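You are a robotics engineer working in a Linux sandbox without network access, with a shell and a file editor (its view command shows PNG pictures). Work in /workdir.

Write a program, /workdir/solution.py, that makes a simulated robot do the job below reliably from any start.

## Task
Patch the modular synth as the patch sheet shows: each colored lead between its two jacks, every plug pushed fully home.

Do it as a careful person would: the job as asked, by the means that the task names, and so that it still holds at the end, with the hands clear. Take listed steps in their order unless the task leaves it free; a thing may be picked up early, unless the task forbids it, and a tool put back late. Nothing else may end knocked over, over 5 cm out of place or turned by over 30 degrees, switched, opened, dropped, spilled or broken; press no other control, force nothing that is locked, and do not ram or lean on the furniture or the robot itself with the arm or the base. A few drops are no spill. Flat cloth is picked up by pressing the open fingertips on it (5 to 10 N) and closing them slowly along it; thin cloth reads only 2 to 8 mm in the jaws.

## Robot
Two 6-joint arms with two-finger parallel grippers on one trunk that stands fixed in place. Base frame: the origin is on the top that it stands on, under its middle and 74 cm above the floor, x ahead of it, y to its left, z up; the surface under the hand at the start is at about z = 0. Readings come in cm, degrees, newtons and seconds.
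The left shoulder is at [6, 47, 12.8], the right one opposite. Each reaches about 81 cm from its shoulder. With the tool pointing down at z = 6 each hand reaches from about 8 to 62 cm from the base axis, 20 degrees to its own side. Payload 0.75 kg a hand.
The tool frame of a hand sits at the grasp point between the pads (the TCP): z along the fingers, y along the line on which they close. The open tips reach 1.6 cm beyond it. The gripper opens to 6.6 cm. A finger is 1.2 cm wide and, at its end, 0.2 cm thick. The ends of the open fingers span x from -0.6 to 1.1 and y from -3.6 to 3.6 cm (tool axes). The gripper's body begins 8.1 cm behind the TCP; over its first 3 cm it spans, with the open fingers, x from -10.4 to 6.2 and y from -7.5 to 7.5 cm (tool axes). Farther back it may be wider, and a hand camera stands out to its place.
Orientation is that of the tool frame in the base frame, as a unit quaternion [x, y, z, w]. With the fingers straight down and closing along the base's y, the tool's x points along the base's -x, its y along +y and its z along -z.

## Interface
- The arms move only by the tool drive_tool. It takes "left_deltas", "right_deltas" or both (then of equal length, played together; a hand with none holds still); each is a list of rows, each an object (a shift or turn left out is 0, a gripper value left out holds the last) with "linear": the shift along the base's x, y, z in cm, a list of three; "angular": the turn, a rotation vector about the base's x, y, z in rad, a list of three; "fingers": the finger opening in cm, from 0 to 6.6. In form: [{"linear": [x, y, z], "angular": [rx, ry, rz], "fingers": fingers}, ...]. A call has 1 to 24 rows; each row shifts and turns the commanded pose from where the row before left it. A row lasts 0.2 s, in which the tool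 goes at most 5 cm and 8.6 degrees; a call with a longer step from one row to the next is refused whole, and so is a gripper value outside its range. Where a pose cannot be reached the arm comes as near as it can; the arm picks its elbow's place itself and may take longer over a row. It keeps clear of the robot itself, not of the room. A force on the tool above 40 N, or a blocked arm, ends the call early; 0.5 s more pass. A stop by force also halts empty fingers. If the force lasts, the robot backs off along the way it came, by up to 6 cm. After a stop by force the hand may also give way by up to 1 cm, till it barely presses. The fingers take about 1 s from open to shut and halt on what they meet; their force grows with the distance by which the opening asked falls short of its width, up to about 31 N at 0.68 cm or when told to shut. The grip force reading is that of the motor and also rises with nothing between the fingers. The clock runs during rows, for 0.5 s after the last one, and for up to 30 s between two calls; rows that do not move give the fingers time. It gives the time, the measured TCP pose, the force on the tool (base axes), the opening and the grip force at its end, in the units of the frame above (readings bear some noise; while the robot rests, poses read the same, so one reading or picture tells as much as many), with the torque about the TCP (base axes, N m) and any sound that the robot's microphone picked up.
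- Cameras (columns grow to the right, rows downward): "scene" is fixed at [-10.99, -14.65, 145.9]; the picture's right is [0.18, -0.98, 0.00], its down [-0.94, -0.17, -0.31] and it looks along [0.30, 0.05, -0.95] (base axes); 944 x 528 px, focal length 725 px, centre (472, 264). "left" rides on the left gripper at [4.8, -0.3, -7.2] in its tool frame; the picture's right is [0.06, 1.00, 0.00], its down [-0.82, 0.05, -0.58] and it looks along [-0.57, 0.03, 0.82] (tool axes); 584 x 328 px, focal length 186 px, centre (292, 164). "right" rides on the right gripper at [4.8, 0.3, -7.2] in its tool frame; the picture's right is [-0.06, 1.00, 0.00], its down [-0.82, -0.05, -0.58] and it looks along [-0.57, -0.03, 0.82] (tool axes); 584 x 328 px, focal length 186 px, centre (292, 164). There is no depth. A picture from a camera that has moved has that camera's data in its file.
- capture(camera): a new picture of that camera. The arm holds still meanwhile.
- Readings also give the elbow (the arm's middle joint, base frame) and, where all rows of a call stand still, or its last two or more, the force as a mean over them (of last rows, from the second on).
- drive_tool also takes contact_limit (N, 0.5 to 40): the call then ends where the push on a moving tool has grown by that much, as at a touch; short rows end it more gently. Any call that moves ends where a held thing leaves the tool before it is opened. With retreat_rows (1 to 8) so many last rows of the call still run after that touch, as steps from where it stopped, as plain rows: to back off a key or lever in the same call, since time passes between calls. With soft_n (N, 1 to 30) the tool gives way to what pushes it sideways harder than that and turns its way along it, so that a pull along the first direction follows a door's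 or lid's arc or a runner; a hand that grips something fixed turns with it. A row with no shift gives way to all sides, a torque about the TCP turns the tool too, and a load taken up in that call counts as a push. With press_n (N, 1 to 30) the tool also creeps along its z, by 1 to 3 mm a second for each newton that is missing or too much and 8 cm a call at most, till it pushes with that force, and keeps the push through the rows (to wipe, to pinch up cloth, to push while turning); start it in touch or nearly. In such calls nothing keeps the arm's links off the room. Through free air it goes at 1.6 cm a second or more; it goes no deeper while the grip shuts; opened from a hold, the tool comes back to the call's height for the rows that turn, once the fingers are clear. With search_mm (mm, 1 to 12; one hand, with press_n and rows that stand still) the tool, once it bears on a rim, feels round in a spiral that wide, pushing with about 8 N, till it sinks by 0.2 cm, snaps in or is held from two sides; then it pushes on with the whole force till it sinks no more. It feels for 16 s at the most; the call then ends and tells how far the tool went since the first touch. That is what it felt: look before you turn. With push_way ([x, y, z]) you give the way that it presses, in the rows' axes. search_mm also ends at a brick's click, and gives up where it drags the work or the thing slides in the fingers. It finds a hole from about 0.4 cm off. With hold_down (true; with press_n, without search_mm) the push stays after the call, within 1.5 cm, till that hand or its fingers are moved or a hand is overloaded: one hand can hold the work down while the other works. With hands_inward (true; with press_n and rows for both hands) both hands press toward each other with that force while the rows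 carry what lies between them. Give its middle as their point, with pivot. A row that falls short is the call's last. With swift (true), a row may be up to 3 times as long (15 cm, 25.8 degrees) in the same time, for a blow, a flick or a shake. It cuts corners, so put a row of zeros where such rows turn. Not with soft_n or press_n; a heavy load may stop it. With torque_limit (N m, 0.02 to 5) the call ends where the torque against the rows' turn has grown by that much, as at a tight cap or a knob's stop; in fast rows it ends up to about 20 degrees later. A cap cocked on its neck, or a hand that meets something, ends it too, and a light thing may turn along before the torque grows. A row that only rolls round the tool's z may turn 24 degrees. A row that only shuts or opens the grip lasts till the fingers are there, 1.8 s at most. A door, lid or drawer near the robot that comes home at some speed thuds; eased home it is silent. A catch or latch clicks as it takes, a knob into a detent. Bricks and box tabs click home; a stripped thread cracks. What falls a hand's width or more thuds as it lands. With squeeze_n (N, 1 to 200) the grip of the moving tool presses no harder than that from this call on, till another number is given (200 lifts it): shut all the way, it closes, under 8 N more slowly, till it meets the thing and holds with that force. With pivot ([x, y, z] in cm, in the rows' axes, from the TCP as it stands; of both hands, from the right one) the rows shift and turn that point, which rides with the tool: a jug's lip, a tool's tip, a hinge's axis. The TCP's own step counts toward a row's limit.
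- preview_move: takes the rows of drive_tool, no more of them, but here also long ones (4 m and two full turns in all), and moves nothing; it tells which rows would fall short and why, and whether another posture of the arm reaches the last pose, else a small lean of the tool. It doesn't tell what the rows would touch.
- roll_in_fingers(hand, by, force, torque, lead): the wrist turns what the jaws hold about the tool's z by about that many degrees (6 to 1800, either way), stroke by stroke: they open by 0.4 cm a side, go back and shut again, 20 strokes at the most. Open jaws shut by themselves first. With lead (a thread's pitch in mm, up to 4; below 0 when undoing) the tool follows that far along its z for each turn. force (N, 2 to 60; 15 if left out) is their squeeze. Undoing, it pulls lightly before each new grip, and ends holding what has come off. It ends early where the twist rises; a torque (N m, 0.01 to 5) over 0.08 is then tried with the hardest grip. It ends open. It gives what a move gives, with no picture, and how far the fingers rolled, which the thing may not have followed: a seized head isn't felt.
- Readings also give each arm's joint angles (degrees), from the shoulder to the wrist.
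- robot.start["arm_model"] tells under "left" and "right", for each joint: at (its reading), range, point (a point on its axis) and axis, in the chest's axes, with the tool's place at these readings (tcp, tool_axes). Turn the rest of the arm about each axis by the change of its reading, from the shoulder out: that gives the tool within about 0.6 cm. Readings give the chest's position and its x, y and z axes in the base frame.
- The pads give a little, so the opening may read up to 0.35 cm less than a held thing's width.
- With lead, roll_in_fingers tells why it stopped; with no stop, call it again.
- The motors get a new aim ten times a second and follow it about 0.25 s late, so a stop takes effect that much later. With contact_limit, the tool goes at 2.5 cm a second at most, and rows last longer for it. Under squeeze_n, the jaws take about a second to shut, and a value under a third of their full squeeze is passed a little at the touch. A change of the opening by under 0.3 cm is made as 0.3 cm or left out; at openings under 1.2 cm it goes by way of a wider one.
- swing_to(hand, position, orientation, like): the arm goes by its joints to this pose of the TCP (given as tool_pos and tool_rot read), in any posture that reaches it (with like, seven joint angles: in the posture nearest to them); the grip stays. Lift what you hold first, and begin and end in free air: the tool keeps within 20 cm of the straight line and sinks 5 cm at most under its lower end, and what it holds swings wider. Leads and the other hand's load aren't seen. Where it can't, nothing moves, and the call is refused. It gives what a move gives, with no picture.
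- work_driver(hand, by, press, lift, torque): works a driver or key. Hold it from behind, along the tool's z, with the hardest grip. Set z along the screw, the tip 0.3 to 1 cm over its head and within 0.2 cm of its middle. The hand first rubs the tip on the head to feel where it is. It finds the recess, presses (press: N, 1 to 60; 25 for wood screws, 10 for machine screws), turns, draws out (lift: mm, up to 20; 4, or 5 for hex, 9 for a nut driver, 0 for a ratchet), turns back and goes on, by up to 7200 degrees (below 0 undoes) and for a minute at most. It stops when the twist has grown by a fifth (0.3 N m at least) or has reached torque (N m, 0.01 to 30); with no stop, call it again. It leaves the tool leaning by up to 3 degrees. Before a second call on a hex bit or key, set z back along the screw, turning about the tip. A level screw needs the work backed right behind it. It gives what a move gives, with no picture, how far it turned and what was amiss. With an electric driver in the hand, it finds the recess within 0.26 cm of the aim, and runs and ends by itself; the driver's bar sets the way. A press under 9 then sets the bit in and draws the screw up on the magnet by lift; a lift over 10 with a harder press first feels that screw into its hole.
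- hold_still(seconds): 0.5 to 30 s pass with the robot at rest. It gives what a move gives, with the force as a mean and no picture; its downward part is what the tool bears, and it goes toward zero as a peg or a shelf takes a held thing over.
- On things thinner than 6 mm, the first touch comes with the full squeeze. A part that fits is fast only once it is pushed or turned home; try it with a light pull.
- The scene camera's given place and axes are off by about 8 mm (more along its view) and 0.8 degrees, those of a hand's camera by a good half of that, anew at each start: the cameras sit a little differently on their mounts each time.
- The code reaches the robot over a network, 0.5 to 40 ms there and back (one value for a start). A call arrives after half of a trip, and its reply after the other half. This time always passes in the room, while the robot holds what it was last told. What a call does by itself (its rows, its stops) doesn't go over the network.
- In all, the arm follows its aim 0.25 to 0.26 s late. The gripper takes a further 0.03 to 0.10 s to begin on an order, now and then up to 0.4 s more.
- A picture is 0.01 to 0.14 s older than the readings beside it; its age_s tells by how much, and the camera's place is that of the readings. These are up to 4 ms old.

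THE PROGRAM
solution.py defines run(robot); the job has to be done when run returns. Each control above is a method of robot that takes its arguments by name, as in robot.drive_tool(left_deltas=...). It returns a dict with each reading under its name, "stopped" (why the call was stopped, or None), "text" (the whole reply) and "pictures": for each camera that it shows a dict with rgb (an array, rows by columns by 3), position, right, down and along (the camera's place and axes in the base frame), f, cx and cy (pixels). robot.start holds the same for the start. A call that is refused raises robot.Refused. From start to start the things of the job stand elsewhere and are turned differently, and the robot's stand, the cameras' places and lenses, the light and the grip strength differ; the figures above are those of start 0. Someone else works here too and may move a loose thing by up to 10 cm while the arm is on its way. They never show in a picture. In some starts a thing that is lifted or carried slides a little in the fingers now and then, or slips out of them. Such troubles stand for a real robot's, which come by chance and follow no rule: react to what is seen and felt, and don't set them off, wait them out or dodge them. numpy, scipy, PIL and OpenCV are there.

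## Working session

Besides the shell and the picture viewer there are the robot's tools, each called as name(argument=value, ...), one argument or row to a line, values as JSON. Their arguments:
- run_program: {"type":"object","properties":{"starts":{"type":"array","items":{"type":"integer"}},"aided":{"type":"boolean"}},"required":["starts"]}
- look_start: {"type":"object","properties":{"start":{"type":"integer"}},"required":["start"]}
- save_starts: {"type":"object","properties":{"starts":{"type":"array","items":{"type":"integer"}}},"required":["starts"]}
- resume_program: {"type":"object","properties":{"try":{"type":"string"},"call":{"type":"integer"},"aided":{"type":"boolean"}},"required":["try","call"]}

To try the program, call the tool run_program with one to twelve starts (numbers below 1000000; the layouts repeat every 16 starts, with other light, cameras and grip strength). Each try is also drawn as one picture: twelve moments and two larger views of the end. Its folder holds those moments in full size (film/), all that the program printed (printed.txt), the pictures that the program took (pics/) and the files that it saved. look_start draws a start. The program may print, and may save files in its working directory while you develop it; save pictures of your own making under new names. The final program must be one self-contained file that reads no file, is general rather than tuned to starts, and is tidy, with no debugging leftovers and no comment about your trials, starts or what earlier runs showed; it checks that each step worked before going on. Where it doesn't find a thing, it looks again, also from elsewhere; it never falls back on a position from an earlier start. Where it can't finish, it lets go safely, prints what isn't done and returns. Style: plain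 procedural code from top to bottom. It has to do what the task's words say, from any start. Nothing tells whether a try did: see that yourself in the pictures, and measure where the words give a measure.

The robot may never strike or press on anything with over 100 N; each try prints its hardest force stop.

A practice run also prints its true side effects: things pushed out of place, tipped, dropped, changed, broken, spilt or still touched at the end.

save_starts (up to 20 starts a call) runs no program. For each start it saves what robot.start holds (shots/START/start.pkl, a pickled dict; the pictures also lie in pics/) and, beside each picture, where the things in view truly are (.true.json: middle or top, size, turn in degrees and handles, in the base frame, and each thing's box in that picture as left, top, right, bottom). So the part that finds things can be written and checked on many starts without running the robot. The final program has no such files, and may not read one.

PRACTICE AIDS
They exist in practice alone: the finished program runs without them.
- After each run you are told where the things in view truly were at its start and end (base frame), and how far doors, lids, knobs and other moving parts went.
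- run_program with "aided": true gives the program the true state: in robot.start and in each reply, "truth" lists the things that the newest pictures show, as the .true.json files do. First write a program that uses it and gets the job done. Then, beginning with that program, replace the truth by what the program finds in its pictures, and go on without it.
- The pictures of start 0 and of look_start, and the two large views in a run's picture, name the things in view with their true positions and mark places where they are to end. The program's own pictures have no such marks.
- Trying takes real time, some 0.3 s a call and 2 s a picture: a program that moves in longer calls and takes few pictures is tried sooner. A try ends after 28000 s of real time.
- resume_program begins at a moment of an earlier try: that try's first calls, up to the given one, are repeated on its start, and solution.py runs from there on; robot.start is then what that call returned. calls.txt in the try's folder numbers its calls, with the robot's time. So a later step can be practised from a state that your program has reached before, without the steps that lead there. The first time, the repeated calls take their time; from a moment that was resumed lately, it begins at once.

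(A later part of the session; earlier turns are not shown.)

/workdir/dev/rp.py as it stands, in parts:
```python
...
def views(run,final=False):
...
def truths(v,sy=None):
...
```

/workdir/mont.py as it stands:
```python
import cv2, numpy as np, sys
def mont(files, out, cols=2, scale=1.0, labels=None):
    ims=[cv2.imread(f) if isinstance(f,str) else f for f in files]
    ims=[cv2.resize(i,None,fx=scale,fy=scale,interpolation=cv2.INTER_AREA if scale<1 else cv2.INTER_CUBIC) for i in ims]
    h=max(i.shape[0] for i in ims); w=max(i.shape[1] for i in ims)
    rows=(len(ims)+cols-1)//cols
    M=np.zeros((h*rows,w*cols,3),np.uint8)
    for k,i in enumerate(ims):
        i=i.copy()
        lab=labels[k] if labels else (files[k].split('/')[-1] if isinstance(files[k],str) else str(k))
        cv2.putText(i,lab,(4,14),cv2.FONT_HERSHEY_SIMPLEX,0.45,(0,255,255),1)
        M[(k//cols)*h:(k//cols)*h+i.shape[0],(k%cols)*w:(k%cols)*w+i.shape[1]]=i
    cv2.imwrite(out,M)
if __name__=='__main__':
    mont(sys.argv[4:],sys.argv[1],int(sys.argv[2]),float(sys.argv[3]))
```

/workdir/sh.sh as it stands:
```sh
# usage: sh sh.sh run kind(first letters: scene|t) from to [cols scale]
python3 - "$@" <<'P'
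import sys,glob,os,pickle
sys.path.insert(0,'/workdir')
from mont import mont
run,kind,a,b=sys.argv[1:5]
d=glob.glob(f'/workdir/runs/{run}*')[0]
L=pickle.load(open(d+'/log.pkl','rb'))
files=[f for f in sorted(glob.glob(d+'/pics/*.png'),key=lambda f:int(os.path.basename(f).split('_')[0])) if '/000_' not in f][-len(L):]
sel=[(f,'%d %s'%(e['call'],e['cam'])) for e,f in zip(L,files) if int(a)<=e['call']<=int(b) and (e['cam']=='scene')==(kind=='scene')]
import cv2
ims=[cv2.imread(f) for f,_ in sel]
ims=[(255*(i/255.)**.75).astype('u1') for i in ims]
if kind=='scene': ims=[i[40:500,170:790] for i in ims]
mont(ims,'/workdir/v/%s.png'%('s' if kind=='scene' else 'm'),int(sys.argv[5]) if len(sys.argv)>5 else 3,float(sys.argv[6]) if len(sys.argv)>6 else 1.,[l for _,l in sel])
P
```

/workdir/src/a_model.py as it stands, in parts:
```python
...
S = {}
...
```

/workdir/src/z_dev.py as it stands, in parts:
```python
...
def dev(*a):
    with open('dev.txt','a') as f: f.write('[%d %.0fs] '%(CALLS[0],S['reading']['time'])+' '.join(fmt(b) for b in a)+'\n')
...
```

resume_program(
  try="016_start0",
  call=34,
  aided=true,
)

```text
start 0: the program ran to its end; ended at 92 s after 25 calls; force stops 0; side effects: modular blue lead a is still touched; modular blue lead b is still touched; modular blue lead is still touched; picture: runs/018_start0/film.png
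truly, at the start (base frame, cm): yellow patch lead middle [40.0, 25.9, 0.8]; yellow plug middle [38.0, 38.7, 0.7], turned -180.0 degrees; yellow plug middle [42.1, 38.7, 0.7], turned 179.0 degrees; green patch lead middle [35.7, -48.3, 0.4]; green plug middle [23.8, -53.6, 0.7], turned -75.0 degrees; green plug middle [22.7, -49.7, 0.7], turned -74.0 degrees; red patch lead middle [36.3, -43.0, 0.6]; red plug middle [23.4, -45.4, 0.7], turned -90.0 degrees; red plug middle [23.4, -40.6, 0.7], turned -99.0 degrees; blue patch lead middle [29.9, 24.5, 0.6]; blue plug middle [30.5, 37.5, 0.7], turned 168.0 degrees; blue plug middle [34.7, 36.6, 0.7], turned 164.0 degrees; orange patch lead middle [43.9, 23.8, 0.5]; orange plug middle [46.5, 36.6, 0.7], turned 158.0 degrees; orange plug middle [50.5, 35.0, 0.7], turned 155.0 degrees; modular synth middle [31.3, -9.3, 3.8], turned -100.0 degrees
truly, at the end (base frame, cm): yellow patch lead middle [40.0, 25.9, 0.8]; yellow plug middle [38.0, 38.7, 0.7], turned -180.0 degrees; yellow plug middle [42.1, 38.7, 0.7], turned 179.0 degrees; green patch lead middle [35.7, -48.3, 0.4]; green plug middle [23.8, -53.6, 0.7], turned -75.0 degrees; green plug middle [22.7, -49.7, 0.7], turned -74.0 degrees; red patch lead middle [36.3, -43.0, 0.6]; red plug middle [23.4, -45.4, 0.7], turned -90.0 degrees; red plug middle [23.4, -40.6, 0.7], turned -99.0 degrees; blue patch lead middle [18.7, 8.5, 26.7]; blue plug middle [16.2, 9.9, 4.8], turned 32.0 degrees; blue plug middle [19.3, 13.2, 37.5], turned -144.0 degrees; orange patch lead middle [43.9, 23.8, 0.5]; orange plug middle [46.5, 36.6, 0.7], turned 158.0 degrees; orange plug middle [50.5, 35.0, 0.7], turned 155.0 degrees; modular synth middle [31.3, -9.3, 3.8], turned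 -100.0 degrees
truly, parts that move: yellow mailer tuck flap turns from 90 (shut) to 0 (open) degrees: -0 at the start, -0 to -0 on the way, -0 at the end
```

```bash
cd /workdir && cat runs/018_start0/dev.txt | cut -c1-170 | grep -v "far\|near\|gripped\|together"
```

```text
[34 48s] resumed 0.02
[34 48s] == checkpoint blue
[37 53s] search blue left [38. 38.  0.] ((3.45 left [34.45 37.02  0.6 ]))
[37 53s] pick left ([34.45 37.02  0.6 ] [ 0.24  0.97 -0.  ]) (0.00 35 [0. 0. 1.])
[47 66s]    in hand left [-0.25  0.04  1.18] 33.88 0.00 1.00 1.24
[48 71s] dangle left [18.11  7.4   3.  ]
[51 76s]    hanging ([20.67  5.    3.09] [-0.1  -0.29 -0.95]) 0.14 [19.51 13.03 39.87]
[51 76s] pick right ([20.67  5.    3.09] [-0.1  -0.29 -0.95]) (0.00 35 [-0.17 -0.98  0.  ])
[53 79s] pick right ([18.75 10.81  4.22] [-0.15  0.25 -0.96]) (0.00 35 [-0.17 -0.98  0.  ])
[55 83s] pick right ([21.98 13.47  3.83] [ 0.08  0.46 -0.88]) (2.40 35 [-0.64 -0.77  0.  ])
```

```bash
cd /workdir && tail -n 9 runs/018_start0/dev.txt | cut -c1-170; sh sh.sh 018 t 49 200 3 1; cat > t18.py <<'E'
from dev.rp import *
for v in views(sys.argv[1]):
    if int(sys.argv[2])<=v['call']<=int(sys.argv[3]): print(v['call'],v['hand'],[(x[1].round(1).tolist(),x[3]) for x in truths(v) if x[0]==S['colour']])
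E
python3 t18.py 018 49 100
```

```text
[47 66s]    in hand left [-0.25  0.04  1.18] 33.88 0.00 1.00 1.24
[48 71s] dangle left [18.11  7.4   3.  ]
[51 76s]    hanging ([20.67  5.    3.09] [-0.1  -0.29 -0.95]) 0.14 [19.51 13.03 39.87]
[51 76s] pick right ([20.67  5.    3.09] [-0.1  -0.29 -0.95]) (0.00 35 [-0.17 -0.98  0.  ])
[53 79s]    far ([18.75 10.81  4.22] [-0.15  0.25 -0.96]) 0.99
[53 79s] pick right ([18.75 10.81  4.22] [-0.15  0.25 -0.96]) (0.00 35 [-0.17 -0.98  0.  ])
[55 83s]    far ([21.98 13.47  3.83] [ 0.08  0.46 -0.88]) 1.00
[55 83s] pick right ([21.98 13.47  3.83] [ 0.08  0.46 -0.88]) (2.40 35 [-0.64 -0.77  0.  ])
[58 91s]    far ([26.12 12.68  4.27] [-0.02  0.95 -0.31]) 0.00
51 right [([19.2, 2.9, 5.7], 6), ([19.7, 13.5, 37.2], 31)]
53 right [([18.9, 7.4, 5.3], 2), ([19.6, 13.5, 37.3], 31)]
55 right [([18.7, 5.1, 5.5], 3), ([19.6, 13.5, 37.4], 31)]
58 right [([16.5, 10.3, 4.9], 5), ([19.6, 13.5, 37.5], 31)]
```

View /workdir/v/m.png

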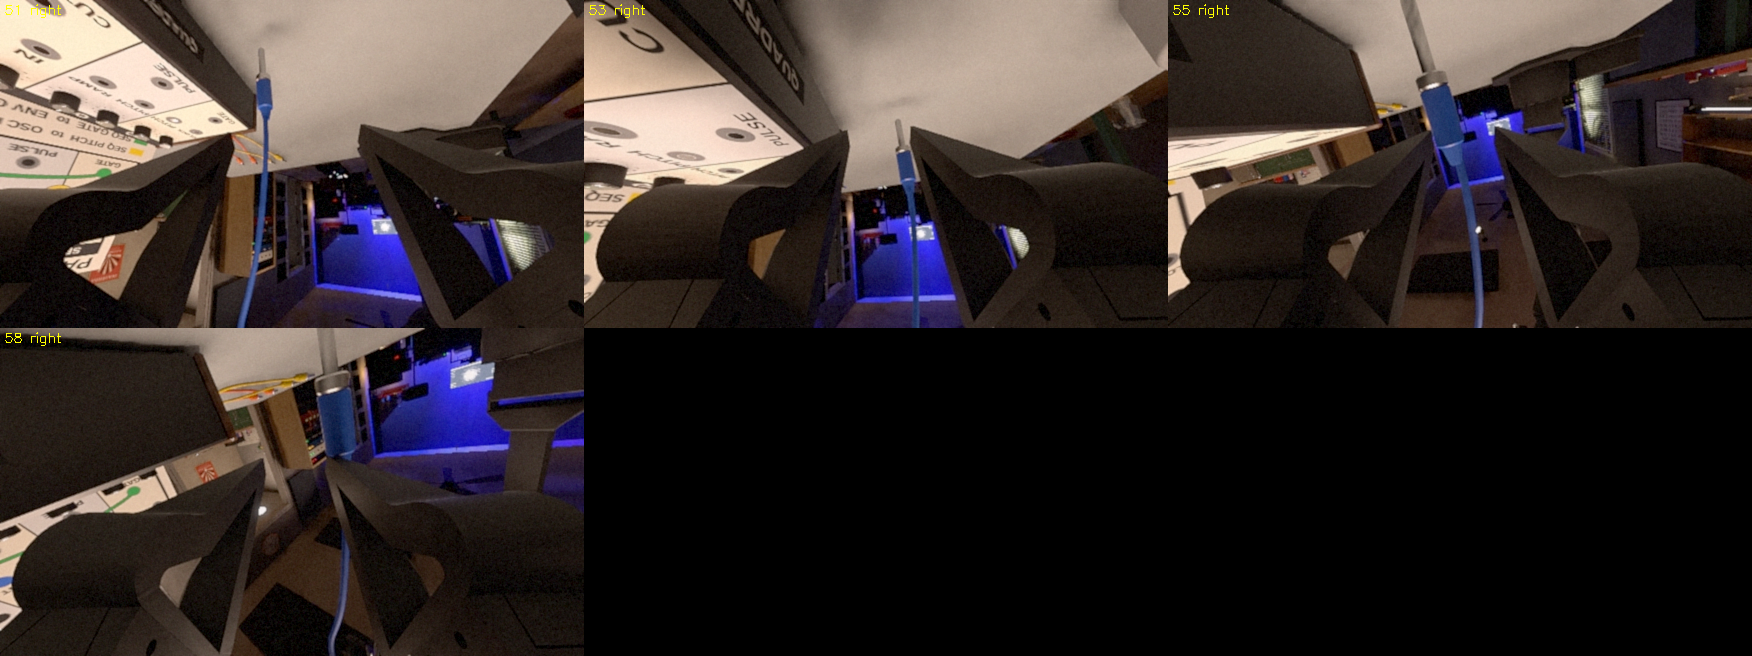

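```bash
cd /workdir && ls && wc -l src/* && cat src/a_model.py src/b_motion.py
```

```text
dev
last.sh
mk.sh
mont.py
old
pics
runs
sh.sh
shots
solution.py
src
start0
t13.py
t14.py
t15.py
t16.py
t17.py
t18.py
v
  183 src/a_model.py
  210 src/b_motion.py
  256 src/c_panel.py
  175 src/d_plugs.py
   55 src/e_sheet.py
  204 src/f_grip.py
  166 src/g_patch.py
   16 src/x4.py
   42 src/z_dev.py
 1307 total
"""Patches the modular synth as the patch sheet shows. Lengths are in cm, joint angles in degrees.

The hand cameras calibrate both arms on the synth's printed panel and read the sheet. Each plug is then
picked up, stood in its jack, let go and pushed home on its shoulder.
"""
import cv2
import numpy as np
from scipy.spatial.transform import Rotation

HANDS = ('left', 'right')
SIDE = {'left': 1, 'right': -1}
OTHER = {'left': 'right', 'right': 'left'}
UP = np.array([0., 0., 1.])

# Arm: joint ranges kept to, half the play that friction leaves, and the give of each joint (degrees per N m).
LOW = np.array([-150, -85, 16, -170, 10, -172])
HIGH = np.array([150, 68, 163, 170, 122, 172])
PLAY = np.array([.25, .48, .40, .12, .04, .08])
GIVE = np.array([.45, .27, .21, .95, .5, 1.1])
PAD = np.array([0, 0, 1.1])
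TIP_CORNER = np.array([.78, 0, 1.6])

# Panel frame: origin in the middle of the panel's face, x toward the knobs, y to the left.
PANEL_Z = 6.2
UPPER, LOWER = -1.2, -5.8
JACKS = {'SEQ CLOCK': (UPPER, 15.75), 'SEQ PITCH': (UPPER, 12.25), 'SEQ GATE': (LOWER, 14),
         'OSC PITCH': (UPPER, 8.75), 'OSC RAMP': (UPPER, 5.25), 'OSC PULSE': (LOWER, 7),
         'FILTER IN': (UPPER, 1.75), 'FILTER OUT': (UPPER, -1.75), 'FILTER CUTOFF': (LOWER, 0),
         'ENV OUT': (UPPER, -7), 'ENV GATE': (LOWER, -7),
         'AMP IN': (UPPER, -12.25), 'AMP OUT': (UPPER, -15.75), 'AMP LEVEL': (LOWER, -14)}
KNOBS = np.array([(4., y) for y in np.arange(-15.75, 16, 3.5)])
RING_RADIUS, KNOB_RADIUS = .85, .83
# The sheet leans back and shows the panel's layout at this scale, with its middle this far up the slope.
SHEET_LEAN, SHEET_SCALE, SHEET_MIDDLE = np.radians(30), 1.1, 17.55

# A plug is a pair: the root of its pin and the way that the pin points.
PIN, COLLAR, BODY_END, GRIP_AT, CORD = 3., .6, 3.2, 2.1, 34.
# The leads' colours: hue, its tolerance, and the least saturation.
COLOURS = {'red': (-1, 12, .55), 'orange': (24, 10, .68), 'yellow': (53, 16, .58), 'green': (133, 28, .38),
           'blue': (228, 25, .45)}

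S = {}


def unit(v):
    return np.asarray(v, float) / (np.linalg.norm(v) + 1e-12)


def rz(degrees):
    c, s = np.cos(np.radians(degrees)), np.sin(np.radians(degrees))
    return np.array([[c, -s, 0], [s, c, 0], [0, 0, 1]])


def ry(degrees):
    c, s = np.cos(np.radians(degrees)), np.sin(np.radians(degrees))
    return np.array([[c, 0, s], [0, 1, 0], [-s, 0, c]])


def turn(vector):
    return cv2.Rodrigues(np.asarray(vector, float))[0]


def turn_of(matrix):
    return Rotation.from_matrix(matrix).as_rotvec()


def bearing(v):
    return np.degrees(np.arctan2(v[1], v[0]))


def wrap(degrees):
    return (degrees + 180) % 360 - 180


def frame(z, x):
    z = unit(z)
    x = unit(x - z * np.dot(x, z))
    return np.c_[x, np.cross(z, x), z]


def shoulder(hand):
    return np.array([6, 47 * SIDE[hand], 12.8])


def chain(hand, q):
    """The joints' points and axes, and the tool's pose."""
    s = -SIDE[hand]
    upper = rz(s * q[0]) @ ry(q[1])
    fore = upper @ ry(q[2])
    rolled = fore @ rz(s * q[3])
    axes = rolled @ ry(q[4]) @ rz(s * q[5])
    base = shoulder(hand)
    elbow = base + upper @ [6, 0, 30]
    wrist = elbow + 30 * fore[:, 2]
    return ([base, base, elbow, wrist, wrist, wrist],
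            [s * UP, upper[:, 1], upper[:, 1], s * fore[:, 2], rolled[:, 1], s * axes[:, 2]],
            (wrist + 19.97 * axes[:, 2], axes))


def forward(hand, q):
    return chain(hand, q)[2]


def inverse(hand, point, axes, slack=0.):
    """Joint angles for a pose of the tool, or None where it is out of range."""
    s = -SIDE[hand]
    w = point - 19.97 * axes[:, 2] - shoulder(hand)
    link, crank = np.hypot(6, 30), np.degrees(np.arctan2(6, 30))
    c = (w @ w - link ** 2 - 900) / (60 * link)
    if abs(c) > 1:
        return None
    bend = np.arccos(c)
    lift = np.degrees(np.arctan2(np.hypot(w[0], w[1]), w[2]) - np.arctan2(30 * np.sin(bend), link + 30 * c))
    bend = np.degrees(bend)
    m = (rz(bearing(w)) @ ry(lift + bend)).T @ axes
    q = np.array([s * bearing(w), lift - crank, bend + crank, s * bearing(m[:2, 2]),
                  np.degrees(np.arccos(np.clip(m[2, 2], -1, 1))), s * bearing([-m[2, 0], m[2, 1]])])
    return q if np.all(q > LOW - slack) and np.all(q < HIGH + slack) else None


def errors(hand, state=None):
    """The arm's calibration: six joint offsets, the camera's shift and the camera's turn on its mount."""
    first = 3 + 12 * HANDS.index(hand)
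    return (S['state'] if state is None else state)[first:first + 12]


def read_joints(hand):
    return np.delete(S['reading'][hand + '_joint angles'], 2)


def joints(hand):
    return read_joints(hand) + errors(hand)[:6]


def tool(hand):
    return forward(hand, joints(hand))


def opening(hand):
    return S['reading'][hand + '_width']


def mount(hand, state=None):
    """The camera's pose in the tool frame."""
    e = errors(hand, state)
    place, axes = S['mount'][hand]
    return place + e[6:9], turn(np.radians(e[9:])) @ axes


def camera(hand, read, state=None):
    point, axes = forward(hand, read + errors(hand, state)[:6])
    place, tilt = mount(hand, state)
    return point + axes @ place, axes @ tilt


def panel(state=None):
    x, y, yaw = (S['state'] if state is None else state)[:3]
    return np.array([x, y, PANEL_Z]), rz(yaw)


def on_panel(x, y, z=0.):
    origin, axes = panel()
    return origin + axes @ [x, y, z]


def jack_point(name):
    return on_panel(*JACKS[name])


def tip_of(plug, beyond=0.):
    return plug[0] + (PIN + beyond) * plug[1]


def middle_of(plug):
    return plug[0] - GRIP_AT * plug[1]


def in_tool(pose, plug):
    return pose[1].T @ (plug[0] - pose[0]), pose[1].T @ plug[1]


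def in_room(pose, held):
    return pose[0] + pose[1] @ held[0], pose[1] @ held[1]


def box_distance(points, low, high):
    d = np.maximum(np.subtract(low, points), points - high)
    return np.linalg.norm(np.maximum(d, 0), axis=-1) + np.minimum(d.max(-1), 0)


def rod_distance(points, a, b):
    way = np.subtract(b, a)
    t = np.clip((points - a) @ way / (way @ way), 0, 1)
    return np.linalg.norm(points - a - t[..., None] * way, axis=-1)


def room_distance(points, skip=None):
    """How far points are from the synth, the plugs in it, the sheet and the robot's own stand."""
    origin, axes = panel()
    local = (points - origin) @ axes
    d = [box_distance(local, [-9.2, -18.5, -20], [9.2, 18.5, .1]),
         box_distance(local, [3.1, -16.7, -1], [4.9, 16.7, 1.4]),
         rod_distance(points, [0, 0, 0], [0, 0, 3]) - 5.2, rod_distance(points, [0, 0, 0], [-4, 0, 80]) - 3.2]
    d += [rod_distance(points, shoulder(h) * [1, 1, 0] - 9 * UP, shoulder(h) - 10 * UP) - 11 for h in HANDS]
    d += [rod_distance(local, JACKS[j] + (0,), JACKS[j] + (3.4,)) - .7 for j in S['standing'] if j != skip]
    if S['sheet'] is not None:
        origin, axes = S['sheet']
        d.append(box_distance((points - origin) @ axes, [0, -21, -15], [31, 21, 0]))
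    return np.min(d, axis=0)


def arm_spheres(hand, q, width):
    """Balls that fill the arm and the plug that it holds: middles, radii, and which ones may reach the table."""
    half = [(.1, width / 2 + .2, 1., .6), (.1, width / 2 + .7, -1.2, .9), (.1, width / 2 + 1.4, -3.6, 1.4),
            (.1, width / 2 + 2, -6.2, 1.9), (0, 5.6, -9.8, 2.2), (0, 2.4, -10, 2.6), (4.7, .6, -8.4, 1.5),
            (-9.5, 1.4, -10.3, .8), (-10.3, 1.4, -11.6, .8), (-7, .5, -12.4, 1.8)]
    balls = half + [(x, -y, z, r) for x, y, z, r in half] + [(0, 0, -14.5, 3.5), (0, 0, -20, 4)]
    if hand in S['held']:
        balls.append((*tip_of(S['held'][hand], -.3), .3))
    balls = np.array(balls)
    points, _, (tcp, axes) = chain(hand, q)
    return (np.vstack([tcp + balls[:, :3] @ axes.T, np.linspace(points[3], points[2], 5)[1:]]),
            np.r_[balls[:, 3], 3.5, 3.5, 3.5, 4], np.r_[balls[:, 2] > -4, np.zeros(4)])


def cord_end(hand, q):
    return tip_of(in_room(forward(hand, q), S['held'][hand]), -7.2)


def clearance(hand, q, width=None, skip=None, low=False, partner=None):
    """The least gap between the arm and the room or the other arm, or the slack of the held lead if that is less.

    With low, the fingers may come down to the table; partner is the other arm's posture, if not its present one.
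    """
    other = OTHER[hand]
    partner = joints(other) if partner is None else partner
    middles, radii, ends = arm_spheres(hand, q, opening(hand) if width is None else width)
    others, sizes, _ = arm_spheres(other, partner, opening(other))
    apart = (np.linalg.norm(middles[:, None] - others, axis=2) - sizes).min(1) - 1
    gap = (np.min([room_distance(middles, skip), middles[:, 2] + 10 * low * ends, apart], axis=0) - radii).min()
    if hand in S['held']:
        fixed = [jack_point(j) + 5 * UP for j in S['standing'] if S['standing'][j] == S['colour']]
        fixed += [cord_end(other, partner)] if other in S['held'] else []
        gap = min([gap] + [CORD - np.linalg.norm(cord_end(hand, q) - end) for end in fixed])
    return gap


def drive(aims, fingers=None, **options):
    """Sends hands through poses given as the motors read them; tells why they stopped early, if they did."""
    rows = {hand: [] for hand in aims}
    for poses in zip(*aims.values()):
        steps = [(p - S['aim'][hand][0], turn_of(r @ S['aim'][hand][1].T)) for hand, (p, r) in zip(aims, poses)]
        count = int(max(max(np.linalg.norm(shift) / 4.8, np.linalg.norm(twist) / .145) for shift, twist in steps)) + 1
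        for hand, pose, (shift, twist) in zip(aims, poses, steps):
            rows[hand] += [{'linear': list(shift / count), 'angular': list(twist / count)}] * count
            S['aim'][hand] = pose
    if fingers is not None:
        for hand in rows:
            rows[hand][0] = dict(rows[hand][0], fingers=fingers)
    for first in range(0, max(map(len, rows.values())), 24):
        S['reading'] = S['robot'].drive_tool(**{h + '_deltas': rows[h][first:first + 24] for h in rows}, **options)
        if S['reading']['stopped']:
            for hand in rows:
                anchor(hand)
            return S['reading']['stopped']
    return None


def anchor(hand):
    """Takes the place where the hand has come to rest as the start of its next move."""
    S['aim'][hand] = forward(hand, read_joints(hand) + S['slack'][hand])


def follow(paths, fingers=None, **options):
    """Moves arms through true joint angles, leading each joint by the play that its friction takes up."""
    aims = {hand: [] for hand in paths}
    for hand, path in paths.items():
        last = joints(hand)
        for q in path:
            moving = np.abs(q - last) > .07
            S['slack'][hand] = np.where(moving, PLAY * np.sign(q - last), S['slack'][hand])
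            last = np.where(moving, q, last)
            aims[hand].append(forward(hand, last - errors(hand)[:6] + S['slack'][hand]))
    stopped = drive(aims, fingers, **options)
    for hand in paths:
        anchor(hand)
    return not stopped


def grip(hand, width):
    drive({hand: [S['aim'][hand]]}, width)


def spaced(paths, speed):
    """Samples fine paths of equal length into rows, at that many cm a second, starting and ending gently."""
    steps = []
    for hand, path in paths.items():
        poses = [forward(hand, q) for q in path]
        steps.append([max(np.linalg.norm(b[0] - a[0]) / (speed * .2), np.linalg.norm(turn_of(b[1] @ a[1].T)) / .13,
                          np.abs(qb - qa).max() / 10, 1e-6) for a, b, qa, qb in zip(poses, poses[1:], path, path[1:])])
    times = np.r_[0, np.cumsum(np.max(steps, axis=0))]
    rates = np.r_[.5, np.ones(max(int(np.ceil(times[-1] - 1.2)), 0)), .5, .2]
    at = np.cumsum(rates) / rates.sum() * times[-1]
    return {hand: np.transpose([np.interp(at, times, column) for column in np.transpose(path)])
            for hand, path in paths.items()}


def sweep(start, end):
    return list(np.linspace(start, end, int(np.abs(end - start).max() / 4) + 2))


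def straight(hand, start, end):
    """Joint angles along a straight line between two poses, or None where a part of it is out of reach."""
    twist = turn_of(end[1] @ start[1].T)
    count = int(max(np.linalg.norm(end[0] - start[0]) / 1.5, np.linalg.norm(twist) / .08)) + 2
    path = [inverse(hand, start[0] + t * (end[0] - start[0]), turn(t * twist) @ start[1], 2.5)
            for t in np.linspace(0, 1, count)]
    if any(q is None for q in path) or np.abs(np.diff(path, axis=0)).max() > 40:
        return None
    return path


def slide(hand, point, axes=None, speed=10, **options):
    """Moves the tool along a straight line; tells whether it got through."""
    now = tool(hand)
    path = straight(hand, now, (point, now[1] if axes is None else axes))
    return path is not None and follow(spaced({hand: path}, speed), **options)


def settle(hand, point, axes, tolerance=.1, at=PAD):
    """Corrects the tool until its point `at` rests where that pose puts it."""
    q = inverse(hand, point, axes, 2.5)
    for attempt in range(5):
        p, r = tool(hand)
        miss = np.linalg.norm(p + r @ at - point - axes @ at)
        if miss < tolerance * (1 + attempt / 4) or q is None or not follow({hand: [q]}):
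            break
    return miss


def raised(hand, q, height):
    """A way up from a posture to that height, drawing in toward the shoulder where the arm is too short."""
    point, axes = forward(hand, q)
    if point[2] >= height:
        return [q]
    inward = unit((shoulder(hand) - point) * [1, 1, 0])
    for share in (0, .25, .5, 1):
        path = straight(hand, (point, axes), (point + (height - point[2]) * (UP + share * inward), axes))
        if path is not None:
            return path
    return [q]


def route(hand, start, goal, width, height=0):
    """A path between two postures that keeps off the room, over a higher way where the direct one does not."""
    best = None
    ends = min(clearance(hand, q, width) for q in (start, goal))
    for z in [height] + [z for z in (14, 19, 24, 30, 36) if z > height]:
        out, back = raised(hand, start, z), raised(hand, goal, z)
        path = out + sweep(out[-1], back[-1]) + back[::-1]
        gap = min(clearance(hand, q, width) for q in path)
        if best is None or gap > best[0] + .2:
            best = gap, path
        if gap > min(2.5, ends - .3):
            break
    return best[1] if best[0] > min(.8, ends - .3) else None


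def travel(hand, goal, fingers=None, speed=20, height=0):
    """Moves to a posture by a clear route; tells whether it got there."""
    if goal is None:
        return False
    path = route(hand, joints(hand), goal, max(opening(hand), fingers or 0), height)
    return path is not None and follow(spaced({hand: path}, speed), fingers)


def together(goals, speed=12):
    """Moves both arms to their postures at once, if that way is clear; tells whether they got there."""
    if any(q is None for q in goals.values()):
        return False
    paths = {hand: np.linspace(joints(hand), goals[hand], 25) for hand in HANDS}
    gaps = [min(clearance(hand, paths[hand][k], partner=paths[OTHER[hand]][k]) for hand in HANDS) for k in range(25)]
    dev('together', min(gaps), gaps[0], gaps[-1])
    return min(gaps) > min(.8, gaps[0] - .3) and follow(spaced(paths, speed))


def parking(hand):
    return np.array([27, 48 * SIDE[hand], 27.]), frame([.25, 0, -1], [-1, 0, 0])


def park(hand):
    goal = inverse(hand, *parking(hand))
    return np.abs(joints(hand) - goal).max() < 8 or travel(hand, goal, height=22)
```

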